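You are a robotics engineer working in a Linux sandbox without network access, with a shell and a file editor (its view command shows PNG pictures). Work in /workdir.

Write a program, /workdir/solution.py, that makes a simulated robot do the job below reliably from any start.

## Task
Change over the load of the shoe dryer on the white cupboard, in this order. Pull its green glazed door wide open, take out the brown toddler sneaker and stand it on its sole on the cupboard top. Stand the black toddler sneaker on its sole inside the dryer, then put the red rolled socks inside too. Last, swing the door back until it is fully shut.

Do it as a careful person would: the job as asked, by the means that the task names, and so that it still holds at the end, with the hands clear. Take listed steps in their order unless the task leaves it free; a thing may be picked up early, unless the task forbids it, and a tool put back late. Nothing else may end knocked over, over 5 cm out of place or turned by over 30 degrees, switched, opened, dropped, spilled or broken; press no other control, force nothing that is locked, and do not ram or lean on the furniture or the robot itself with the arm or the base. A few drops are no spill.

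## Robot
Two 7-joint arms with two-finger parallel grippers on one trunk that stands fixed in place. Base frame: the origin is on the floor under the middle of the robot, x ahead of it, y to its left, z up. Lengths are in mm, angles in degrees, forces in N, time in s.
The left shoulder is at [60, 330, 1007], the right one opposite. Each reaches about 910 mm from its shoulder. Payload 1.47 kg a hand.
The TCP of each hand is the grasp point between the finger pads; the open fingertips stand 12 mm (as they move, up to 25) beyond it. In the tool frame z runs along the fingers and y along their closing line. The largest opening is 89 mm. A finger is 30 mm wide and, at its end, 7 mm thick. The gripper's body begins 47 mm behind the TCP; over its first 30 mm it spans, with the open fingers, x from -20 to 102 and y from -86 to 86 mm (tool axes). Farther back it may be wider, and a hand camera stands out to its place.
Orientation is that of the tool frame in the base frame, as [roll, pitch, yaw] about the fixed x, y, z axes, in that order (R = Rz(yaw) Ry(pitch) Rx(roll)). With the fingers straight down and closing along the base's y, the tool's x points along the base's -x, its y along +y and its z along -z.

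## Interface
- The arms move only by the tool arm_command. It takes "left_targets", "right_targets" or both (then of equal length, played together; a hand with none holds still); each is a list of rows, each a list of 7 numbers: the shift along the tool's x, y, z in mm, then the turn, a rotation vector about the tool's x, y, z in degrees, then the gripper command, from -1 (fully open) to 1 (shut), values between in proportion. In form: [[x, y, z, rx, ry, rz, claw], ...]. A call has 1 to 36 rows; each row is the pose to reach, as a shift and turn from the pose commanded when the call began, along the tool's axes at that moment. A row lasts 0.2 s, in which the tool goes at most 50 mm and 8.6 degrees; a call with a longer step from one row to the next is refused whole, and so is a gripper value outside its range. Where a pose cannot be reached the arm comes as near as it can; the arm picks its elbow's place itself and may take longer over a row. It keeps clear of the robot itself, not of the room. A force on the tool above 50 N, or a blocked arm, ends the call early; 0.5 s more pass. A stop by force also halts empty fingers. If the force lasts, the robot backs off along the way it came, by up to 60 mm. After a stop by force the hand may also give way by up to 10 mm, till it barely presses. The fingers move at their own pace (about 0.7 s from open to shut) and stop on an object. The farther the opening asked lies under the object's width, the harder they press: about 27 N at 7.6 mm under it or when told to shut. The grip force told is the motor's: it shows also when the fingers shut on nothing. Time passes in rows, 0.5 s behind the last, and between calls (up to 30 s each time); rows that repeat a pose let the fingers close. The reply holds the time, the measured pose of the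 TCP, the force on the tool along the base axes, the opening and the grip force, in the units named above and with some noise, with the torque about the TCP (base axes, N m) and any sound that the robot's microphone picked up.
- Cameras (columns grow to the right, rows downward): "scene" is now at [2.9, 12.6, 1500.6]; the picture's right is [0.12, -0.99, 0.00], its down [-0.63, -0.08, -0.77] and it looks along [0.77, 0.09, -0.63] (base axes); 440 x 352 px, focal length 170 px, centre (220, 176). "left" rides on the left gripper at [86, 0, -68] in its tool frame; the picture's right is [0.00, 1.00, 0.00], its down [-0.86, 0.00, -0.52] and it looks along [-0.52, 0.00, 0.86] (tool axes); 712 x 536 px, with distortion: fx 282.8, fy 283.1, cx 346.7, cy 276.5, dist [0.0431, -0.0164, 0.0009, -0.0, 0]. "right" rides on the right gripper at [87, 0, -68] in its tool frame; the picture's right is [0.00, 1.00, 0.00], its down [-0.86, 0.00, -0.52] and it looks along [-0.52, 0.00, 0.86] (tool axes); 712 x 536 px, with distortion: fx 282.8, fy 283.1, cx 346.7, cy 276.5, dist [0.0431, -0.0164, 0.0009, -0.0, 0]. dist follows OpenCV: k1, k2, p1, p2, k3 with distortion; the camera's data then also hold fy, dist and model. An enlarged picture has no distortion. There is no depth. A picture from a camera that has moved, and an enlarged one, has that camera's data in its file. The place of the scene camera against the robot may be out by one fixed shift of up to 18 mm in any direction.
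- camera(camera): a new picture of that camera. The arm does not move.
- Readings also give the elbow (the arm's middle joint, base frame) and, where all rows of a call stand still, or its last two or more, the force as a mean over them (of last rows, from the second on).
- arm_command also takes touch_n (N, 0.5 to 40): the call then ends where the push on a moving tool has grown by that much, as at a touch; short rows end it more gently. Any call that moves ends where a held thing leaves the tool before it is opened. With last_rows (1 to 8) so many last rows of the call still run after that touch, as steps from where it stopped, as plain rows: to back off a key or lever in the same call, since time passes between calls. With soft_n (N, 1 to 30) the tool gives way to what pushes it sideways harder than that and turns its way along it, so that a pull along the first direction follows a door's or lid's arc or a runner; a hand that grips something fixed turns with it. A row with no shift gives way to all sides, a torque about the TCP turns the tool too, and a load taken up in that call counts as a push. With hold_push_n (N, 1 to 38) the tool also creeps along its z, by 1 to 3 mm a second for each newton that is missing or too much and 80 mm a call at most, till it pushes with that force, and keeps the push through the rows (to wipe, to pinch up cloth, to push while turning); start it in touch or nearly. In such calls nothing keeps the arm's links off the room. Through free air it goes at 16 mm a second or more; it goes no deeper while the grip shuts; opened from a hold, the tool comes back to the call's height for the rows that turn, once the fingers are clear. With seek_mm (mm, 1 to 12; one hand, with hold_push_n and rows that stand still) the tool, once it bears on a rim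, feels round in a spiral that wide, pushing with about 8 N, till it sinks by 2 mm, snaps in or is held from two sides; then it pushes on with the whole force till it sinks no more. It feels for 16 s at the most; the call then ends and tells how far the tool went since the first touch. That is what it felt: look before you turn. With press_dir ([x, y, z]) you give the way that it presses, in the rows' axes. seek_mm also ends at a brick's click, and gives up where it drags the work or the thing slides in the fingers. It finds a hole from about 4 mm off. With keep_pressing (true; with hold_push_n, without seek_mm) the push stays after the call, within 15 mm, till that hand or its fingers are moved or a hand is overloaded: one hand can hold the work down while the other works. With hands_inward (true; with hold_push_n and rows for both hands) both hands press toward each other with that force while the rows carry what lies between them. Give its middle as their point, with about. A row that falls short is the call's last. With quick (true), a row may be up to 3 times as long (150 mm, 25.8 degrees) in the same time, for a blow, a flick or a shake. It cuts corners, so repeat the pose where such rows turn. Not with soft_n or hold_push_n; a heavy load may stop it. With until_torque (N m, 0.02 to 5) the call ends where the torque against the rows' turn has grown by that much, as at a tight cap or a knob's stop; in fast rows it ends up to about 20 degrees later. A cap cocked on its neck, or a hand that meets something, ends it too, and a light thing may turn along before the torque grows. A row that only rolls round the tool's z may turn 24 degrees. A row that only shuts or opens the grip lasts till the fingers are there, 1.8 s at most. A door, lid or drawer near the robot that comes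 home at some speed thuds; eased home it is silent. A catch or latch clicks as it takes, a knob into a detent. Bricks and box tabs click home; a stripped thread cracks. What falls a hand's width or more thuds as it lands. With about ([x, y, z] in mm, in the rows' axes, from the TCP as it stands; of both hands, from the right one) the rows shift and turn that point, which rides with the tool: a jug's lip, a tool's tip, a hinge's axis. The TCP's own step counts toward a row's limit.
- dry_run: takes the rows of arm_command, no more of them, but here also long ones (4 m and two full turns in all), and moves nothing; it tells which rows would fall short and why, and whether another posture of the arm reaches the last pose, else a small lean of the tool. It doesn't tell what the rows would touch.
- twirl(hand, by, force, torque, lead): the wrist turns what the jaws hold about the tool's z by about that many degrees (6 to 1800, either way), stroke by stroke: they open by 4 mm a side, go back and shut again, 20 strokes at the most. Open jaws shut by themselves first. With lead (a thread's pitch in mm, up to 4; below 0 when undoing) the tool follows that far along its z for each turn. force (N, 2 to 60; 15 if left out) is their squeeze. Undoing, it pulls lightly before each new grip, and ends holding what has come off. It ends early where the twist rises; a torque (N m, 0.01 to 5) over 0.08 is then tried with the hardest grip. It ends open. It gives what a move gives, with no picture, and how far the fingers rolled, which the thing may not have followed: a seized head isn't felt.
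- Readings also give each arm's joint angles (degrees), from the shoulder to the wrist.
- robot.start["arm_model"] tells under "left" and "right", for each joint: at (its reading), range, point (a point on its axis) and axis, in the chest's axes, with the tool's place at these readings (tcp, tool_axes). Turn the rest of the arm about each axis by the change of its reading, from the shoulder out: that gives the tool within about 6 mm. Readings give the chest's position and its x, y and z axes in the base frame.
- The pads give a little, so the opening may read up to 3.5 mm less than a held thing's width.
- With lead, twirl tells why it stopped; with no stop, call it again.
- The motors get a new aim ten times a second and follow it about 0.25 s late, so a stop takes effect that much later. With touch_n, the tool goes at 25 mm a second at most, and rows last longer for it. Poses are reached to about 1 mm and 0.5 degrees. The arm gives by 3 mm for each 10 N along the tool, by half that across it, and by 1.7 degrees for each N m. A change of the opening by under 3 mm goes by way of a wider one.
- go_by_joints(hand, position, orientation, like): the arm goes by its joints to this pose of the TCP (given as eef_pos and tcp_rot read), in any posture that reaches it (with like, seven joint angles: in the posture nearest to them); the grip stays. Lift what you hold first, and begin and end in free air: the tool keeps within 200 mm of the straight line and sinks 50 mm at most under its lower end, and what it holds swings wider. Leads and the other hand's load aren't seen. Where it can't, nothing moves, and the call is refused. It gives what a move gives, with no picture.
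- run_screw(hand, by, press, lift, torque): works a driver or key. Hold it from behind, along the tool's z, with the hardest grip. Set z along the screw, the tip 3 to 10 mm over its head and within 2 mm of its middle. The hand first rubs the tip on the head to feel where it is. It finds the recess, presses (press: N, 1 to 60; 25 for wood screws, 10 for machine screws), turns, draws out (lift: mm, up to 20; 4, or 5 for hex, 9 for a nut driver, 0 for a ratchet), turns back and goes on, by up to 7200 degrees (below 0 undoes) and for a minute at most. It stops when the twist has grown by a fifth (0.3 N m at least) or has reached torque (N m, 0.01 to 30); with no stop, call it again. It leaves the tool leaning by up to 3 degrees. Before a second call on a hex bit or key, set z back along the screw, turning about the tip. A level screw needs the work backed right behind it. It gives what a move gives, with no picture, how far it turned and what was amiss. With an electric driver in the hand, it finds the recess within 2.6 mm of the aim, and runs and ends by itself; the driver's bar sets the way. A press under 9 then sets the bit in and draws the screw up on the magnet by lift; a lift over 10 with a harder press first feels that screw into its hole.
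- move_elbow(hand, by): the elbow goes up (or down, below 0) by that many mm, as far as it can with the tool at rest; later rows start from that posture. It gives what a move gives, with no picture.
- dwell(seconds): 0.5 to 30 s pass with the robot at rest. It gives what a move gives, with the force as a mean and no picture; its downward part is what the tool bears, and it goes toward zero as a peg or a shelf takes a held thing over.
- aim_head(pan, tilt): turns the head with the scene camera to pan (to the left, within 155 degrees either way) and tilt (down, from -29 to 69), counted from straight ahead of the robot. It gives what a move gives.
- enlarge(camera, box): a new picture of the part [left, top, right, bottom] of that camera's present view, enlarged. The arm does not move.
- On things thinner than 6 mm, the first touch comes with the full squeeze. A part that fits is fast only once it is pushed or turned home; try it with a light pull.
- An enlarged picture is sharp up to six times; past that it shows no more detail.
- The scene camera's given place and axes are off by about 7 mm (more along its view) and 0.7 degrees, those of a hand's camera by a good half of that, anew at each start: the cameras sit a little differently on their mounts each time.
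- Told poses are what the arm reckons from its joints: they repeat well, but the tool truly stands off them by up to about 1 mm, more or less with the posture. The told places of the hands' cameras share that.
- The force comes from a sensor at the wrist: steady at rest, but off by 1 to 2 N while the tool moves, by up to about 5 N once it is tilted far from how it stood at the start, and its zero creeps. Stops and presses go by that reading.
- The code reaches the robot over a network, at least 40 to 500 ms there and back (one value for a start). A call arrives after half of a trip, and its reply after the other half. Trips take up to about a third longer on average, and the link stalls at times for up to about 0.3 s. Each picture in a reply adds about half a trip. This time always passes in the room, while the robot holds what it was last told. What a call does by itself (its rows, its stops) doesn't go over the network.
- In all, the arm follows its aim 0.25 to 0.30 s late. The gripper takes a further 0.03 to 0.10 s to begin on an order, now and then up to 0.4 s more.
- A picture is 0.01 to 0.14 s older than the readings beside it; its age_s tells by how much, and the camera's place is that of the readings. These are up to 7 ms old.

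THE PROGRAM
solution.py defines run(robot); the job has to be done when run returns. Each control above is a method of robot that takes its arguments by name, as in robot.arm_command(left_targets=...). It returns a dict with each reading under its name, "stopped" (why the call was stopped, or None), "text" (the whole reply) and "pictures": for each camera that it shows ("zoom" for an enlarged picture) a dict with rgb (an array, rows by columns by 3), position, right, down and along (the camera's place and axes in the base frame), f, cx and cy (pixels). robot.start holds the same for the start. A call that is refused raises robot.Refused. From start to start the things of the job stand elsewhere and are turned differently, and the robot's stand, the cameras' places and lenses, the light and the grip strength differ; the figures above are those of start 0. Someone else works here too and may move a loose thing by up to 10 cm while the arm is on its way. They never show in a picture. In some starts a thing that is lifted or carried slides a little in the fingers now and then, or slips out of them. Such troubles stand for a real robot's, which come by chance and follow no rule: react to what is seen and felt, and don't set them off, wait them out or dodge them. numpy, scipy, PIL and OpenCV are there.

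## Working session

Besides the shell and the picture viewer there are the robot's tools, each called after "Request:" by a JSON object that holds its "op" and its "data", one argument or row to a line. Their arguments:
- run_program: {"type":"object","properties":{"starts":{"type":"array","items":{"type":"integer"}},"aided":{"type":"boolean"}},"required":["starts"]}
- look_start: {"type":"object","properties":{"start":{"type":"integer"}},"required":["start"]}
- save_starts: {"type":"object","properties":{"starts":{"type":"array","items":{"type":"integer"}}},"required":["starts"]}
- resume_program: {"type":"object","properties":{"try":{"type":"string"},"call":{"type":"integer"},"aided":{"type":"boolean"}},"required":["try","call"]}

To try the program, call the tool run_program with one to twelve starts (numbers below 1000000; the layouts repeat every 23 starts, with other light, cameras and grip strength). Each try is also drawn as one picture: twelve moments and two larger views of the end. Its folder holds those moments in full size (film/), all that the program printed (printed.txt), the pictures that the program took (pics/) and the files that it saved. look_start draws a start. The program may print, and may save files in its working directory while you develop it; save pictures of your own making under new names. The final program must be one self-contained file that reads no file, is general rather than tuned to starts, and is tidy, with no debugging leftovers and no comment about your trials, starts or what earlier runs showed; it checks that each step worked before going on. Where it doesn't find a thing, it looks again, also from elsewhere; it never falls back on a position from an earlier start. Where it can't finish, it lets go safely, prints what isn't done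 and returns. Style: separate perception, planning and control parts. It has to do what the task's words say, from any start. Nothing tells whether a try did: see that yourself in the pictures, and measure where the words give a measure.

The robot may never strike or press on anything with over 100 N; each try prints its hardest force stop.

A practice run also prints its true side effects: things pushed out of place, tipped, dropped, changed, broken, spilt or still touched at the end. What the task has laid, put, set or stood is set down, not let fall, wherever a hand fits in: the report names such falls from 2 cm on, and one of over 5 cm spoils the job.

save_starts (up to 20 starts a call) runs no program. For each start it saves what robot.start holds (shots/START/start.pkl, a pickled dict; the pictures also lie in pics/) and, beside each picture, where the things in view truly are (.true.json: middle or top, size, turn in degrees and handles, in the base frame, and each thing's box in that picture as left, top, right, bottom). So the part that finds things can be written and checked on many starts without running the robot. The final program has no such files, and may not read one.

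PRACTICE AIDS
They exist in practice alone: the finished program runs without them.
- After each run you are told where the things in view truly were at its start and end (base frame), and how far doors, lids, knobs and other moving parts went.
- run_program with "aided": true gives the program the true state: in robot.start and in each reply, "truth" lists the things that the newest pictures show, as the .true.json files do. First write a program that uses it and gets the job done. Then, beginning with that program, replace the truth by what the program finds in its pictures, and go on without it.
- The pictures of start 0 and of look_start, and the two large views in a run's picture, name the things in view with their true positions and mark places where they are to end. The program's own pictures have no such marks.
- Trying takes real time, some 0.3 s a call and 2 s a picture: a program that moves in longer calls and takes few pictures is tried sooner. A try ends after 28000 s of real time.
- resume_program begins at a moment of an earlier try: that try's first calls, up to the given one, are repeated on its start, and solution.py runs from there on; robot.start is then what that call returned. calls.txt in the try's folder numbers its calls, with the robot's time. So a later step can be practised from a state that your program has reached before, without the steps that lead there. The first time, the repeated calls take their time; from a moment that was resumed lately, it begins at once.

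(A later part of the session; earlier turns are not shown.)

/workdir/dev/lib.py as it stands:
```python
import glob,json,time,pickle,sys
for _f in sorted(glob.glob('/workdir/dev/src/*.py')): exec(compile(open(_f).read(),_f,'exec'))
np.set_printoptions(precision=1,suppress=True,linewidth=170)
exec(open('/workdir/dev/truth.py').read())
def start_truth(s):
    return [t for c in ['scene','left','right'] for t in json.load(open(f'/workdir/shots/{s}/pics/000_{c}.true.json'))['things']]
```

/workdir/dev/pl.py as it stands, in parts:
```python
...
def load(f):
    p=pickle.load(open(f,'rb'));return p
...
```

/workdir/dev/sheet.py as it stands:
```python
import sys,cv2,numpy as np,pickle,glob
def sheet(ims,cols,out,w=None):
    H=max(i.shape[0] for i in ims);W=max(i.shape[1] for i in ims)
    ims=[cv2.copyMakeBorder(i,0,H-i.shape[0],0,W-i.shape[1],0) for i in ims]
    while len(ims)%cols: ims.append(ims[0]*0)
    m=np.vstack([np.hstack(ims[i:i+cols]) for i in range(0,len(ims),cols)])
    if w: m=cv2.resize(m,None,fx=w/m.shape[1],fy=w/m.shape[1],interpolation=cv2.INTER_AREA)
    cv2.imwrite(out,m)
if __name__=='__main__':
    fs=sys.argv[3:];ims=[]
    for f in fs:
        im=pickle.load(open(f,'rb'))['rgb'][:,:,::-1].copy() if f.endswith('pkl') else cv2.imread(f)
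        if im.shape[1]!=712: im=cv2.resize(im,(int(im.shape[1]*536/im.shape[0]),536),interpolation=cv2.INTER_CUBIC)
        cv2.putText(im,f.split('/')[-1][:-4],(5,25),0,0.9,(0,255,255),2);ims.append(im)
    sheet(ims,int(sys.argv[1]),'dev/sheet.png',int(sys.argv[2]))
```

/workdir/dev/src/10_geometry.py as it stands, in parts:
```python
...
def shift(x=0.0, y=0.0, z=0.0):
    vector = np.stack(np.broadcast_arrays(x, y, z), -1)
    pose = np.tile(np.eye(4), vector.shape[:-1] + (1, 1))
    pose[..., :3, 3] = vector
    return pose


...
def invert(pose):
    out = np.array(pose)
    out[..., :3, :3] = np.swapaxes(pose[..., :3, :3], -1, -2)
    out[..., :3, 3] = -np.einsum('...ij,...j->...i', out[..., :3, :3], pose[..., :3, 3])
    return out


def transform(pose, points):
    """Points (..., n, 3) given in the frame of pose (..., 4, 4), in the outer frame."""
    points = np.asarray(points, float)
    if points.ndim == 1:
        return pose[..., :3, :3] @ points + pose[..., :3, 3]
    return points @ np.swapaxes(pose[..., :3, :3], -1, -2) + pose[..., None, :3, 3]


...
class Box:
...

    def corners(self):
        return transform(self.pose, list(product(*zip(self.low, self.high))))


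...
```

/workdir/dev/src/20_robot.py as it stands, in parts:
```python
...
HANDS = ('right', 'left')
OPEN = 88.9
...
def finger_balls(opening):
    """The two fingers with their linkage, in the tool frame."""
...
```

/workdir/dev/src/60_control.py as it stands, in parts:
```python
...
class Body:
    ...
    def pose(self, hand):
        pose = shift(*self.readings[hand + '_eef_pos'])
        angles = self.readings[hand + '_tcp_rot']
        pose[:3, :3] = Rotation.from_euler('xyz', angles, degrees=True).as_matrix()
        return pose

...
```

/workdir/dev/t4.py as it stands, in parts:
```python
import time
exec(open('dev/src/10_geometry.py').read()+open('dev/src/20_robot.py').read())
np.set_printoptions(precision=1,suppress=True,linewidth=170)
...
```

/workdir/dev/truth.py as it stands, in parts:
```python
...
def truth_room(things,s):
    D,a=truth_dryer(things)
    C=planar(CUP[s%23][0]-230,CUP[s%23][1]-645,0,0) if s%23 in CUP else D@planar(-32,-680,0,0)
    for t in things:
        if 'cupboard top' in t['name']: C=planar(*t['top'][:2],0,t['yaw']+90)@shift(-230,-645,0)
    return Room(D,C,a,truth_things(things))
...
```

View /workdir/dev/sheet.png

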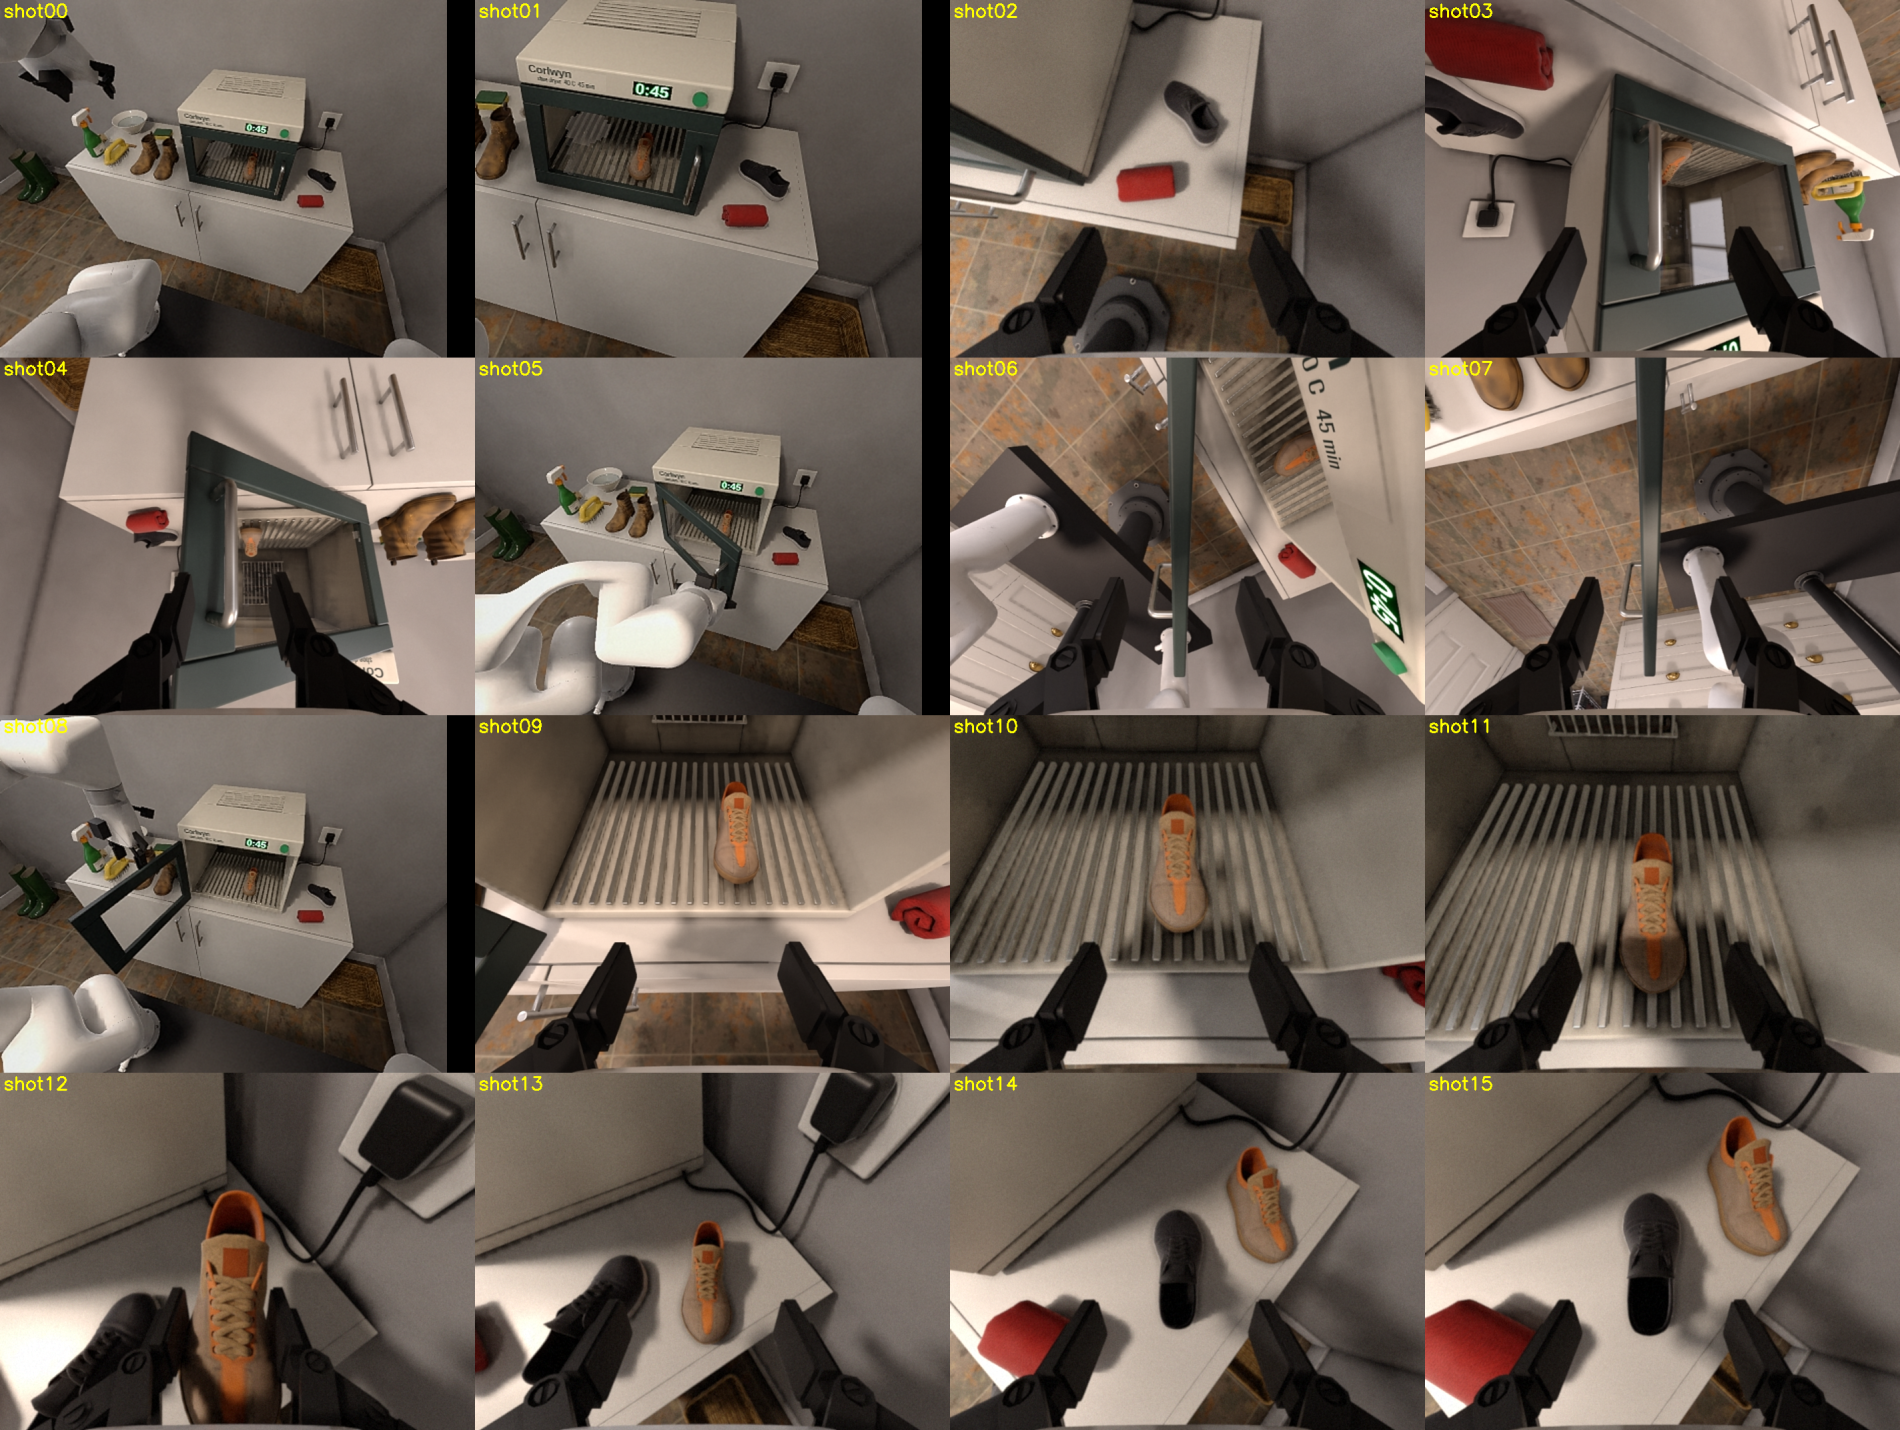

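```bash
cd /workdir; python3 dev/sheet.py 3 2000 runs/012_start{7,13,10}/shot01.pkl runs/012_start{7,13,10}/shot02.pkl runs/012_start{7,13,10}/shot03.pkl
```

```text
(no output)
```

View /workdir/dev/sheet.png

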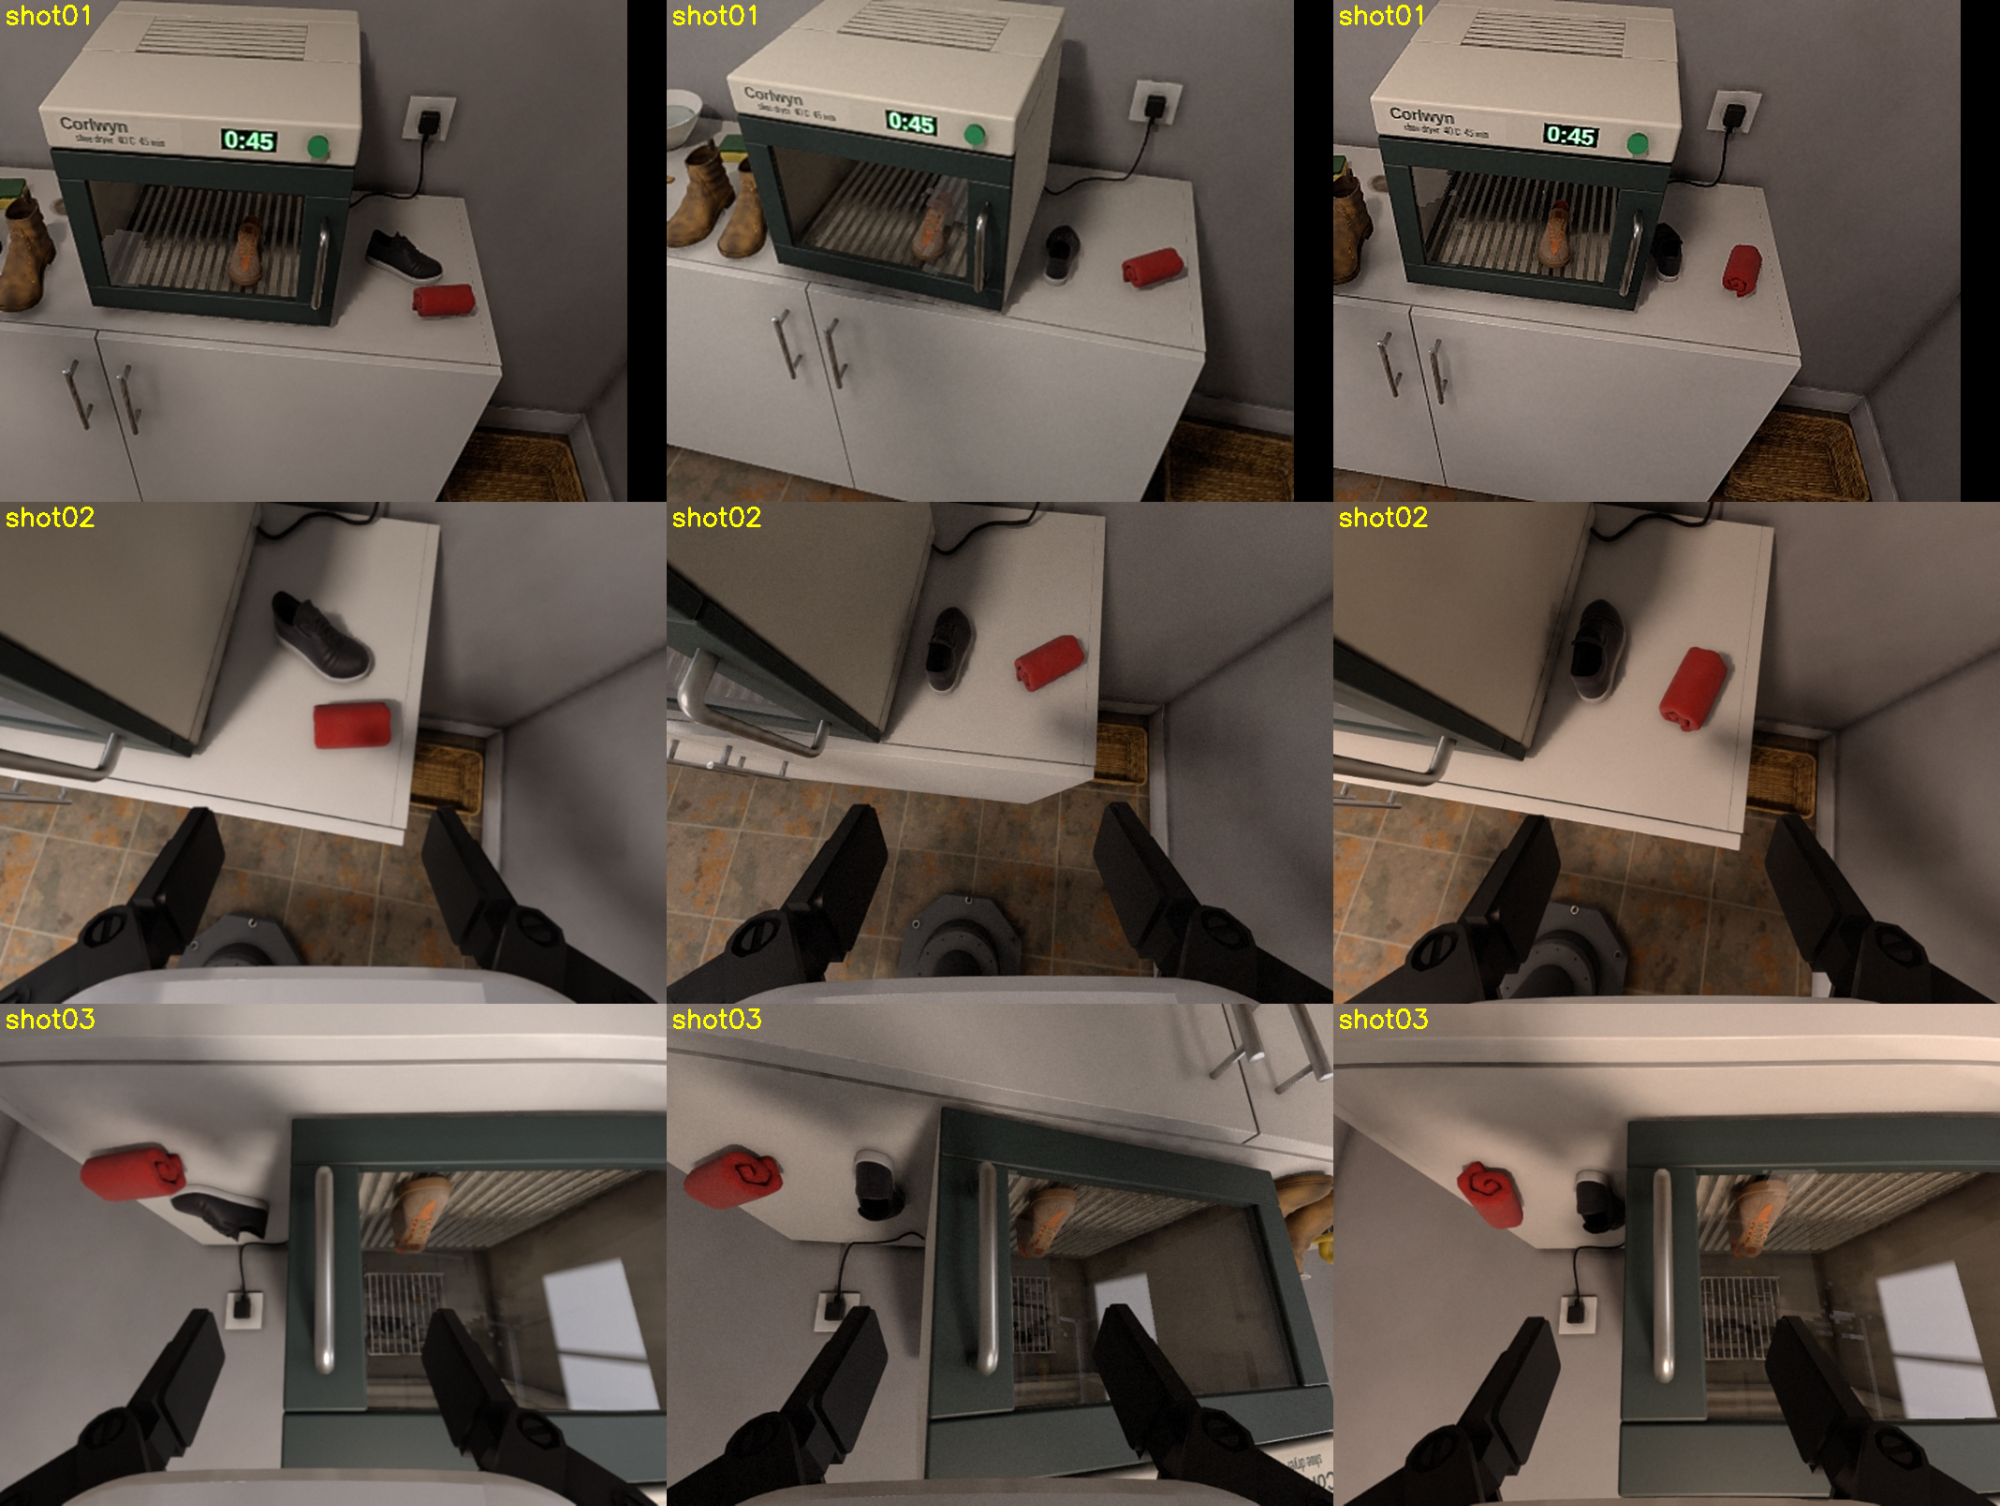

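```bash
cd /workdir; cat > dev/ch.py <<'E'
import sys,pickle,cv2,numpy as np
sys.path.insert(0,'dev');from sheet import sheet
ims=[]
for f in sys.argv[1:]:
    p=pickle.load(open(f,'rb'));im=p['rgb']
    if im.shape[1]!=712: im=cv2.resize(im,(712,536),interpolation=cv2.INTER_CUBIC)
    L=np.log(cv2.GaussianBlur(im.astype(np.float32),(0,0),1.2)+6)
    lum=L.mean(2);a=L[...,0]-L[...,1];b=L[...,1]-L[...,2]
    br=lum>np.percentile(lum,60);a0,b0=np.median(a[br]),np.median(b[br]);print(f,a0,b0,np.exp(np.percentile(lum,90)))
    cm=lambda x,lo,hi:cv2.applyColorMap(np.clip((x-lo)/(hi-lo)*255,0,255).astype(np.uint8),cv2.COLORMAP_TURBO)
    ims+=[im[:,:,::-1].copy(),cm(lum,2,5.5),cm(a-a0,-.4,.4),cm(b-b0,-.4,.4)]
sheet(ims,4,'dev/sheet.png',1900)
E
python3 dev/ch.py runs/012_start10/shot0{1,2,3,9}.pkl runs/012_start5/shot1{1,5}.pkl
```

```text
runs/012_start10/shot01.pkl 0.095611095 0.06382322 149.87146
runs/012_start10/shot02.pkl 0.1526103 0.12014198 143.22331
runs/012_start10/shot03.pkl 0.13605213 0.098730564 181.88235
runs/012_start10/shot09.pkl 0.109611034 0.13999224 149.08229
runs/012_start5/shot11.pkl 0.08383465 0.11401749 130.84938
runs/012_start5/shot15.pkl 0.08378124 0.07944441 188.02692
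```

View /workdir/dev/sheet.png

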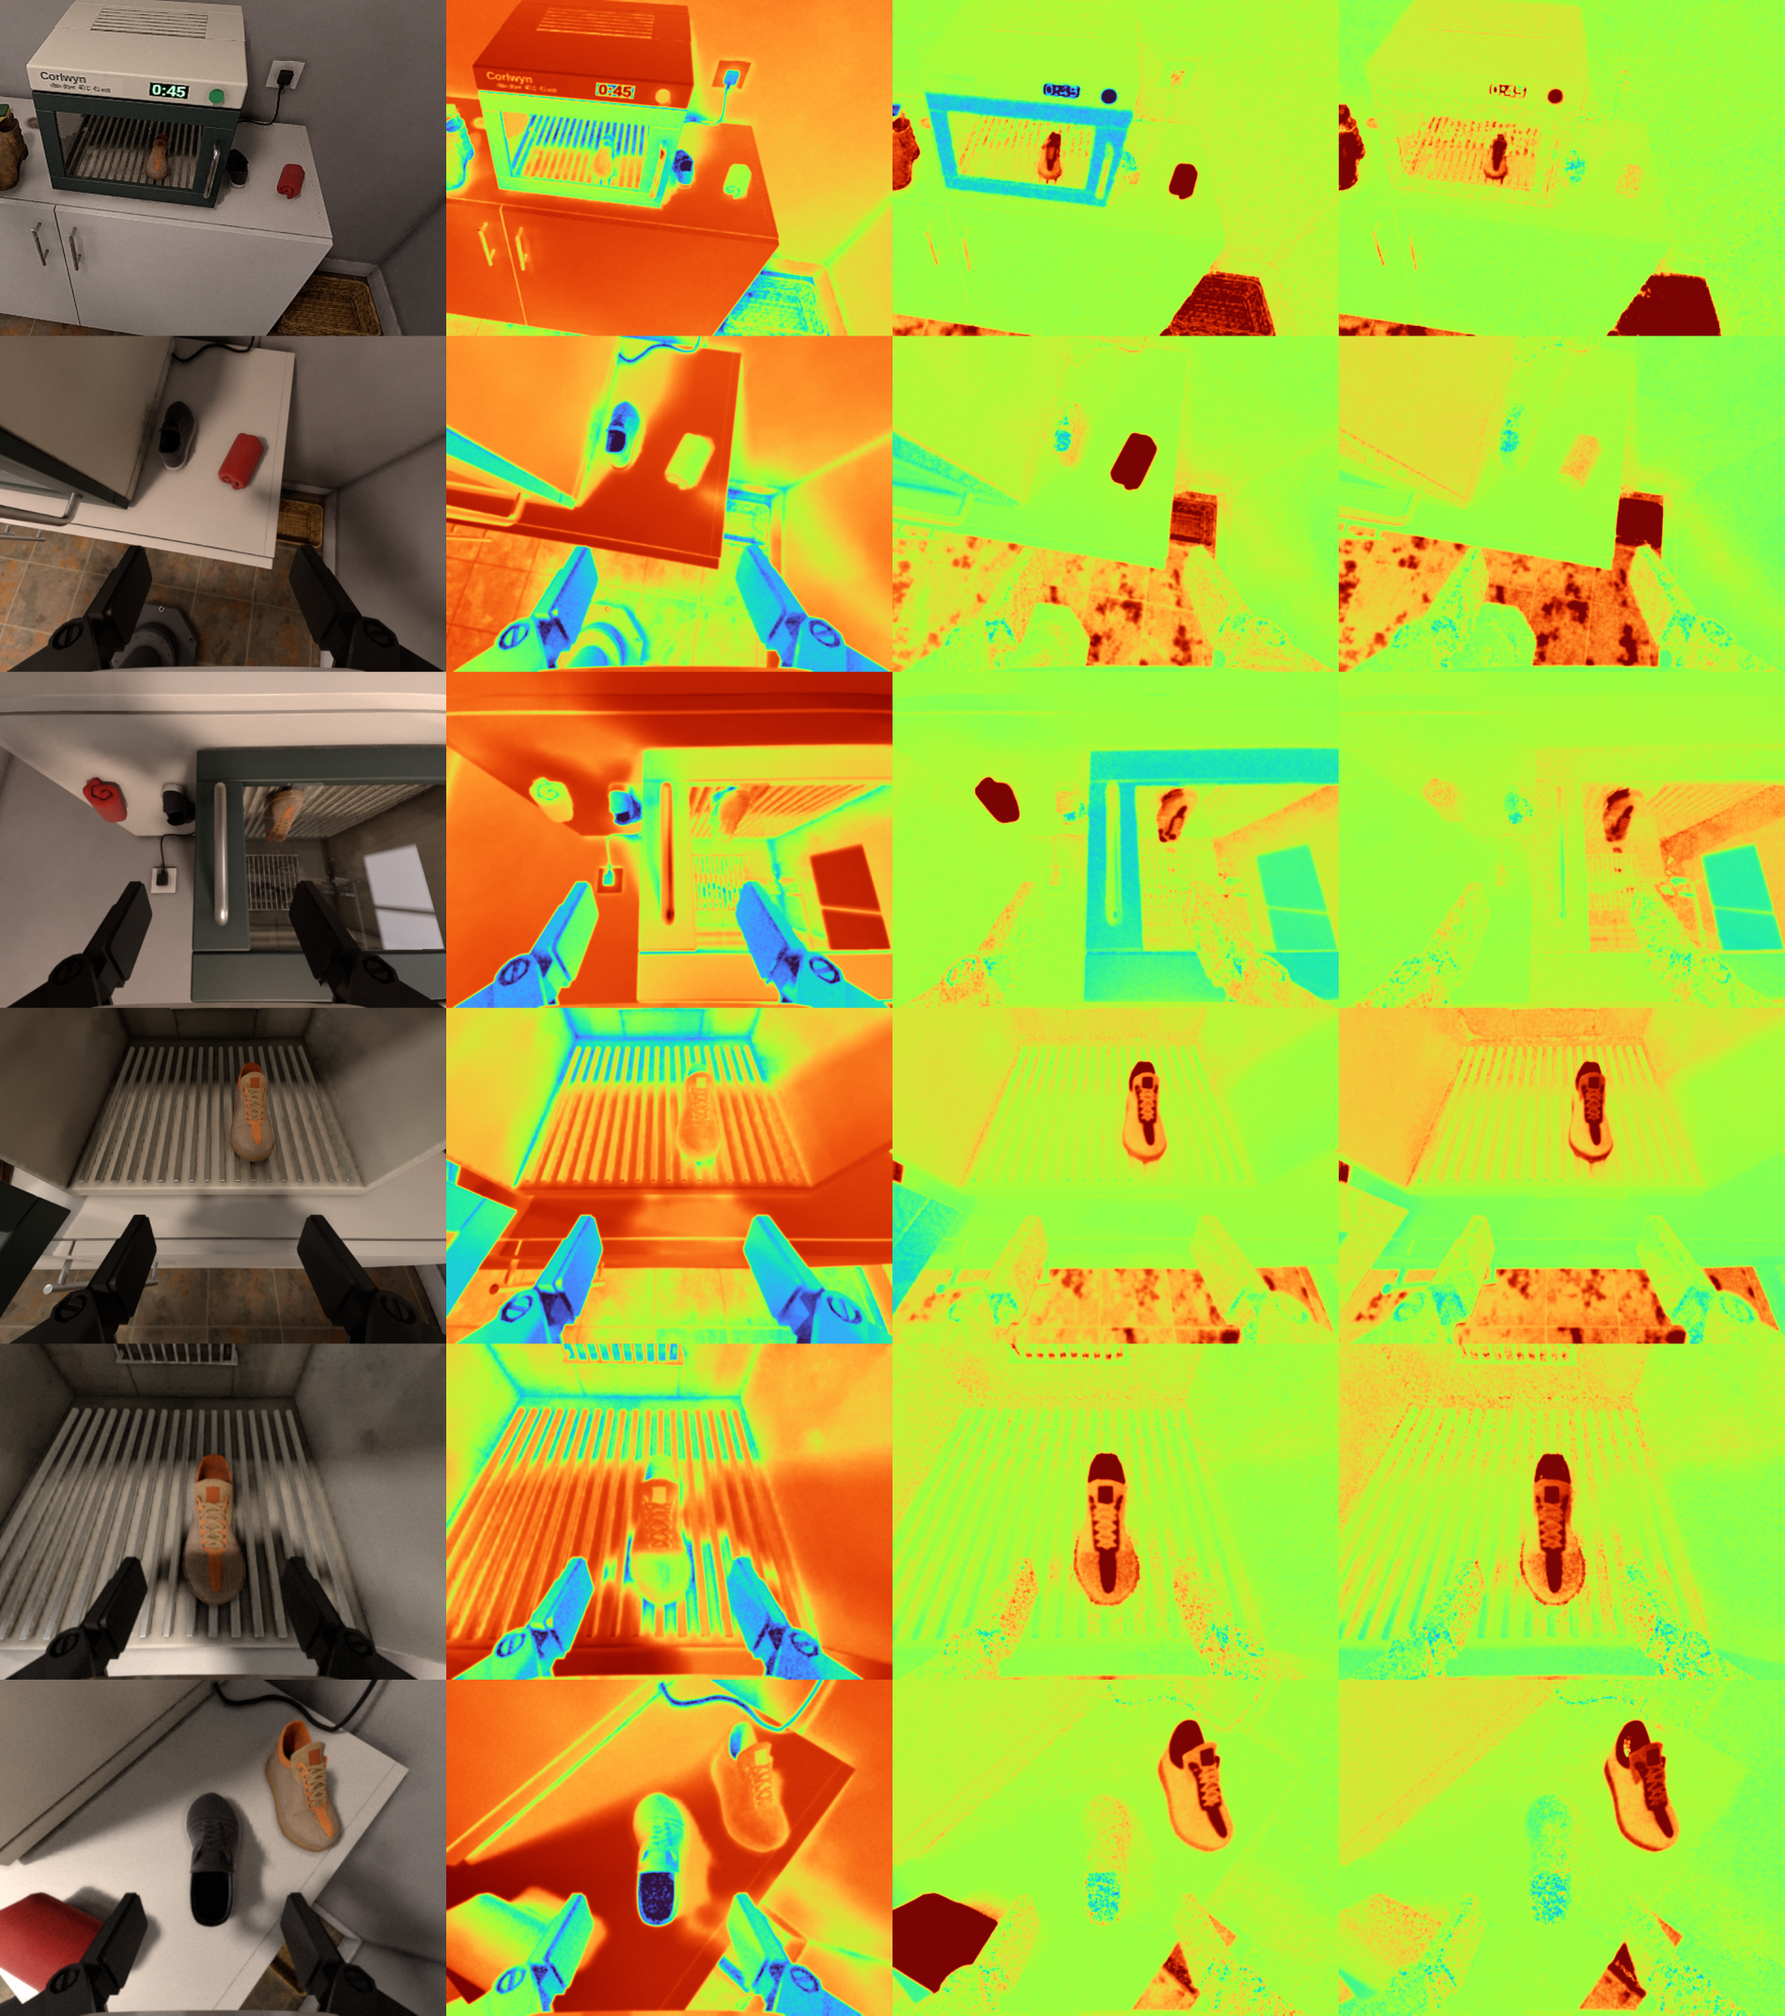

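```bash
cd /workdir; python3 - <<'E'
import re
p='dev/src/10_geometry.py';s=open(p).read()
s=s.replace('''    def corners(self):
        return transform(self.pose, list(product(*zip(self.low, self.high))))
''','''    def entry(self, origin, rays):
        """At what multiple of each ray from the origin the block begins; endless if it is missed."""
        start = transform(invert(self.pose), origin)
        local = rays @ self.pose[:3, :3] + 1e-12
        a, b = (self.low - start) / local, (self.high - start) / local
        enter, leave = np.minimum(a, b).max(-1), np.maximum(a, b).min(-1)
        return np.where((enter < leave) & (enter > 0), enter, np.inf)
''')
open(p,'w').write(s)
E
grep -n "corners" dev/src/*.py
cat > dev/src/40_pictures.py <<'E'


# ======================================================================================
# Perception: pictures
# ======================================================================================

class Picture:
    """An undistorted picture in channels that hardly depend on the light and the colour cast.

    light is the log of the brightness; red (against green) and yellow (against blue) are log
    ratios that vanish on white; green is the plain excess of green. eye is the camera's pose,
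    and clear marks the pixels that show the room rather than the own hand.
    """

    def __init__(self, camera, data, tool=None, opening=OPEN):
        self.camera, self.tool, self.opening = camera, tool, opening
        self.told = shift(*data['position'])
        self.told[:3, :3] = np.c_[data['right'], data['down'], data['along']]
        self.eye = self.told
        self.focal = np.array([data['f'], data.get('fy', data['f'])], float)
        self.centre = np.array([data['cx'], data['cy']], float) - 0.5
        self.size = np.array(data['rgb'].shape[1::-1])
        rgb, self.inside = self._undistorted(data)
        logs = np.log(rgb + 6)
        self.light = logs.mean(2)
        bright = self.light > np.percentile(self.light, 60)
        red, yellow = logs[..., 0] - logs[..., 1], logs[..., 1] - logs[..., 2]
        cast = np.median(red[bright])
        self.red, self.yellow = red - cast, yellow - np.median(yellow[bright])
        self.green = np.exp(logs[..., 1] - np.median(self.light[bright])) * (1 - np.exp(self.red))
        self.clear = self.inside if tool is None else self.inside & ~self._own_hand()

    def _undistorted(self, data):
        matrix = np.r_[np.c_[np.diag(self.focal), self.centre], [[0, 0, 1]]]
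        maps = cv2.initUndistortRectifyMap(matrix, np.array(data.get('dist', np.zeros(5)), float),
                                           None, matrix, tuple(self.size.tolist()), cv2.CV_32FC1)
        rgb = cv2.remap(np.float32(data['rgb']), *maps, cv2.INTER_LINEAR, None, cv2.BORDER_REPLICATE)
        source = np.stack(maps, -1)
        return cv2.GaussianBlur(rgb, (0, 0), 1.0), ((source > 1) & (source < self.size - 2)).all(-1)

    def _own_hand(self):
        """The pixels that the fingers and the gripper's body may cover."""
        mask = np.zeros(self.size[::-1], np.uint8)
        mask[int(0.9 * self.size[1]):] = 1
        fingers = finger_balls(self.opening)
        spokes = np.r_[np.eye(3), -np.eye(3)]
        points = fingers.centres[:, None] + (fingers.radii[:, None, None] + 4) * spokes
        for side, part in product((0, 1), (slice(0, 7), slice(5, 10), slice(7, None))):
            pixels = self.pixels(transform(self.tool, points[side::2][part].reshape(-1, 3)))
            cv2.fillConvexPoly(mask, cv2.convexHull(np.int32(pixels)), 1)
        return cv2.dilate(mask, np.ones((13, 13), np.uint8)) > 0

    def project(self, local):
        """Pixels of points in the camera's frame."""
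        return local[..., :2] / np.maximum(local[..., 2:], 10.0) * self.focal + self.centre

    def pixels(self, points):
        return self.project(transform(invert(self.eye), points))

    def rays(self, pixels):
        """Lines of sight in the base frame, each one mm deep."""
        flat = (pixels - self.centre) / self.focal
        return flat @ self.eye[:3, :2].T + self.eye[:3, 2]

    @staticmethod
    def sample(channel, pixels, outside=0.0):
        return map_coordinates(channel, [pixels[..., 1], pixels[..., 0]], np.float32, 1, cval=outside)

    def shows(self, points, blinds):
        """Which points lie in the picture, behind neither the own hand nor one of the blinds."""
        origin = self.eye[:3, 3]
        shown = self.sample(self.clear, self.pixels(points)) > 0.99
        shown &= (points - origin) @ self.eye[:3, 2] > 20
        for blind in blinds:
            shown &= blind.entry(origin, points - origin) > 0.985
        return shown
E
cat > dev/data.py <<'E'
# loads the aided runs' pictures with their truth
import re,os
def runs_of(pats=('011','012','013','014')):
    return [d for p in pats for d in sorted(glob.glob(f'/workdir/runs/{p}_start*'))]
def tags_of(d):
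    return {int(m[1]):m[3] for m in re.finditer(r'SHOT (\d+) (\w+) ?(.*)',open(d+'/printed.txt').read())}
def pose_of(st,h):
    P=shift(*st[h+'_eef_pos']);P[:3,:3]=Rotation.from_euler('xyz',st[h+'_tcp_rot'],degrees=True).as_matrix();return P
def picture_of(d,n):
    p=pickle.load(open(f'{d}/shot{n:02d}.pkl','rb'));c=p.get('cam')
    if c is None:
        c='scene' if 'dist' not in p else min(HANDS,key=lambda h:np.linalg.norm(np.array(p['state'][h+'_eef_pos'])-p['position']))
    P=Picture(c,p) if c=='scene' else Picture(c,p,pose_of(p['state'],c),p['state'][c+'_grip_width'])
    P.truth=p['truth'];P.data=p;P.n=n;return P
def room_of(d):
    T=[t for f in sorted(glob.glob(d+'/shot*.pkl'))[:4] for t in pickle.load(open(f,'rb'))['truth']]
    r=truth_room(T,int(d.split('start')[-1]));r.known=any('cupboard top' in t['name'] for t in T);return r
def show(P):
    return np.clip(P._undistorted(P.data)[0],0,255).astype(np.uint8)[:,:,::-1].copy()
sys.path.insert(0,'/workdir/dev');from sheet import sheet
E
cat > dev/p1.py <<'E'
exec(open('/workdir/dev/lib.py').read());exec(open('/workdir/dev/data.py').read())
ims=[]
for d,n in [(runs_of()[4],k) for k in (2,4,6,12)]+[(runs_of()[7],k) for k in (2,4)]:
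    t=time.time();P=picture_of(d,n);print(d,time.time()-t,P.opening,P.centre,P.focal);im=show(P);im[~P.clear,2]+=60;ims.append(im)
sheet(ims,3,'dev/sheet.png',1800)
E
export OMP_NUM_THREADS=1 OPENBLAS_NUM_THREADS=1; python3 dev/p1.py; cat start0/pics/000_scene.json | head -40 | tr -d '\n '
```

```text
/workdir/runs/012_start10 0.021622180938720703 88.9 [346.2 276. ] [282.8 283.1]
/workdir/runs/012_start10 0.01972651481628418 49.8 [346.2 276. ] [282.8 283.1]
/workdir/runs/012_start10 0.01906561851501465 69.9 [346.2 276. ] [282.8 283.1]
/workdir/runs/012_start10 0.019832611083984375 49.8 [346.2 276. ] [282.8 283.1]
/workdir/runs/012_start5 0.020203590393066406 88.7 [346.2 276. ] [282.8 283.1]
/workdir/runs/012_start5 0.0202176570892334 50.4 [346.2 276. ] [282.8 283.1]
{"position":[2.9,12.6,1500.6],"right":[0.1189,-0.9929,0.0],"down":[-0.6304,-0.0755,-0.7726],"along":[0.7671,0.0919,-0.6349],"f":170.0,"cx":220.0,"cy":176.0,"age_s":0.041}
```

View /workdir/dev/sheet.png

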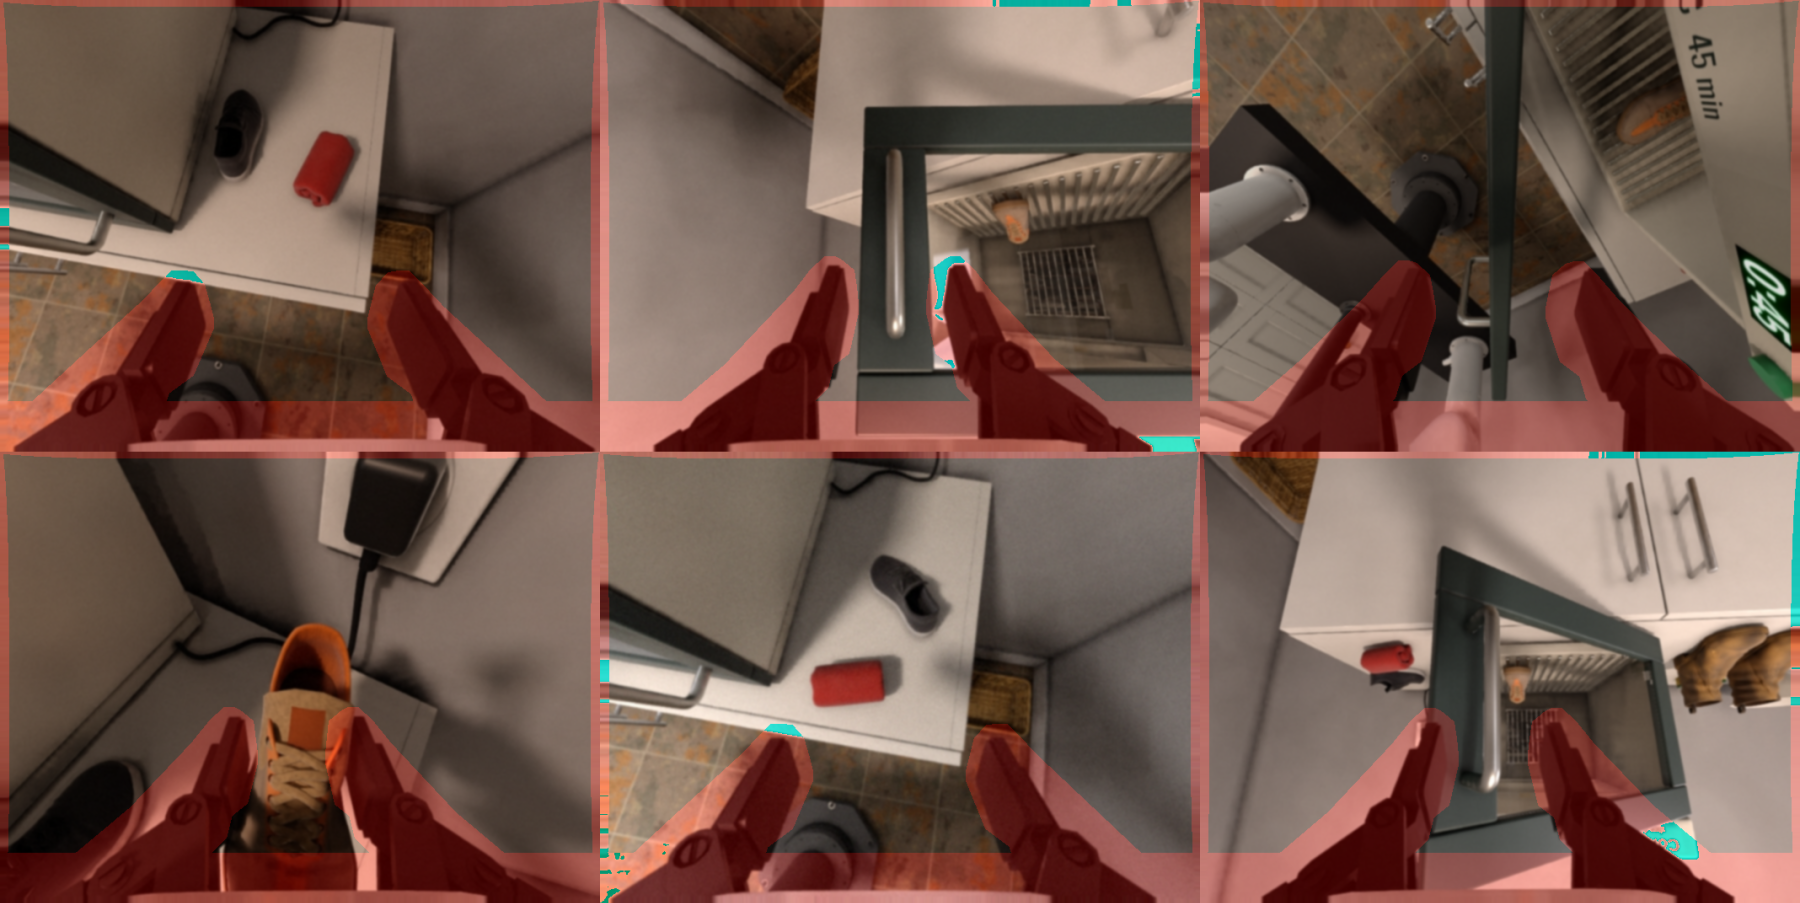

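```bash
cd /workdir; cat > dev/p1.py <<'E'
exec(open('/workdir/dev/lib.py').read());exec(open('/workdir/dev/data.py').read())
ims=[]
for d,n in [(runs_of()[7],2),(runs_of()[7],3),(runs_of()[7],4),(runs_of()[7],13)]:
    P=picture_of(d,n);im=show(P);im=(255*(im/255.)**.55).astype(np.uint8)
    x0,y0,k=130,290,3;im=cv2.resize(im[y0:y0+190,x0:x0+200],None,fx=k,fy=k,interpolation=cv2.INTER_CUBIC)
    swing=.85*(1-P.opening/OPEN);tip=35.5*np.sin(swing)+42*np.cos(swing)-30;o=P.opening/2
    c=np.array(list(product((-15,15),(-o,-o-7),(tip-36,tip))));q=(P.pixels(transform(P.tool,c))-(x0,y0)+.5)*k
    for i in range(8):
        for b in(1,2,4):
            if i&b: cv2.line(im,tuple(np.int32(q[i])),tuple(np.int32(q[i-b])),(0,255,0),1)
    ims.append(im)
sheet(ims,4,'dev/sheet.png',2000)
E
export OMP_NUM_THREADS=1 OPENBLAS_NUM_THREADS=1; python3 dev/p1.py
```

```text
(no output)
```

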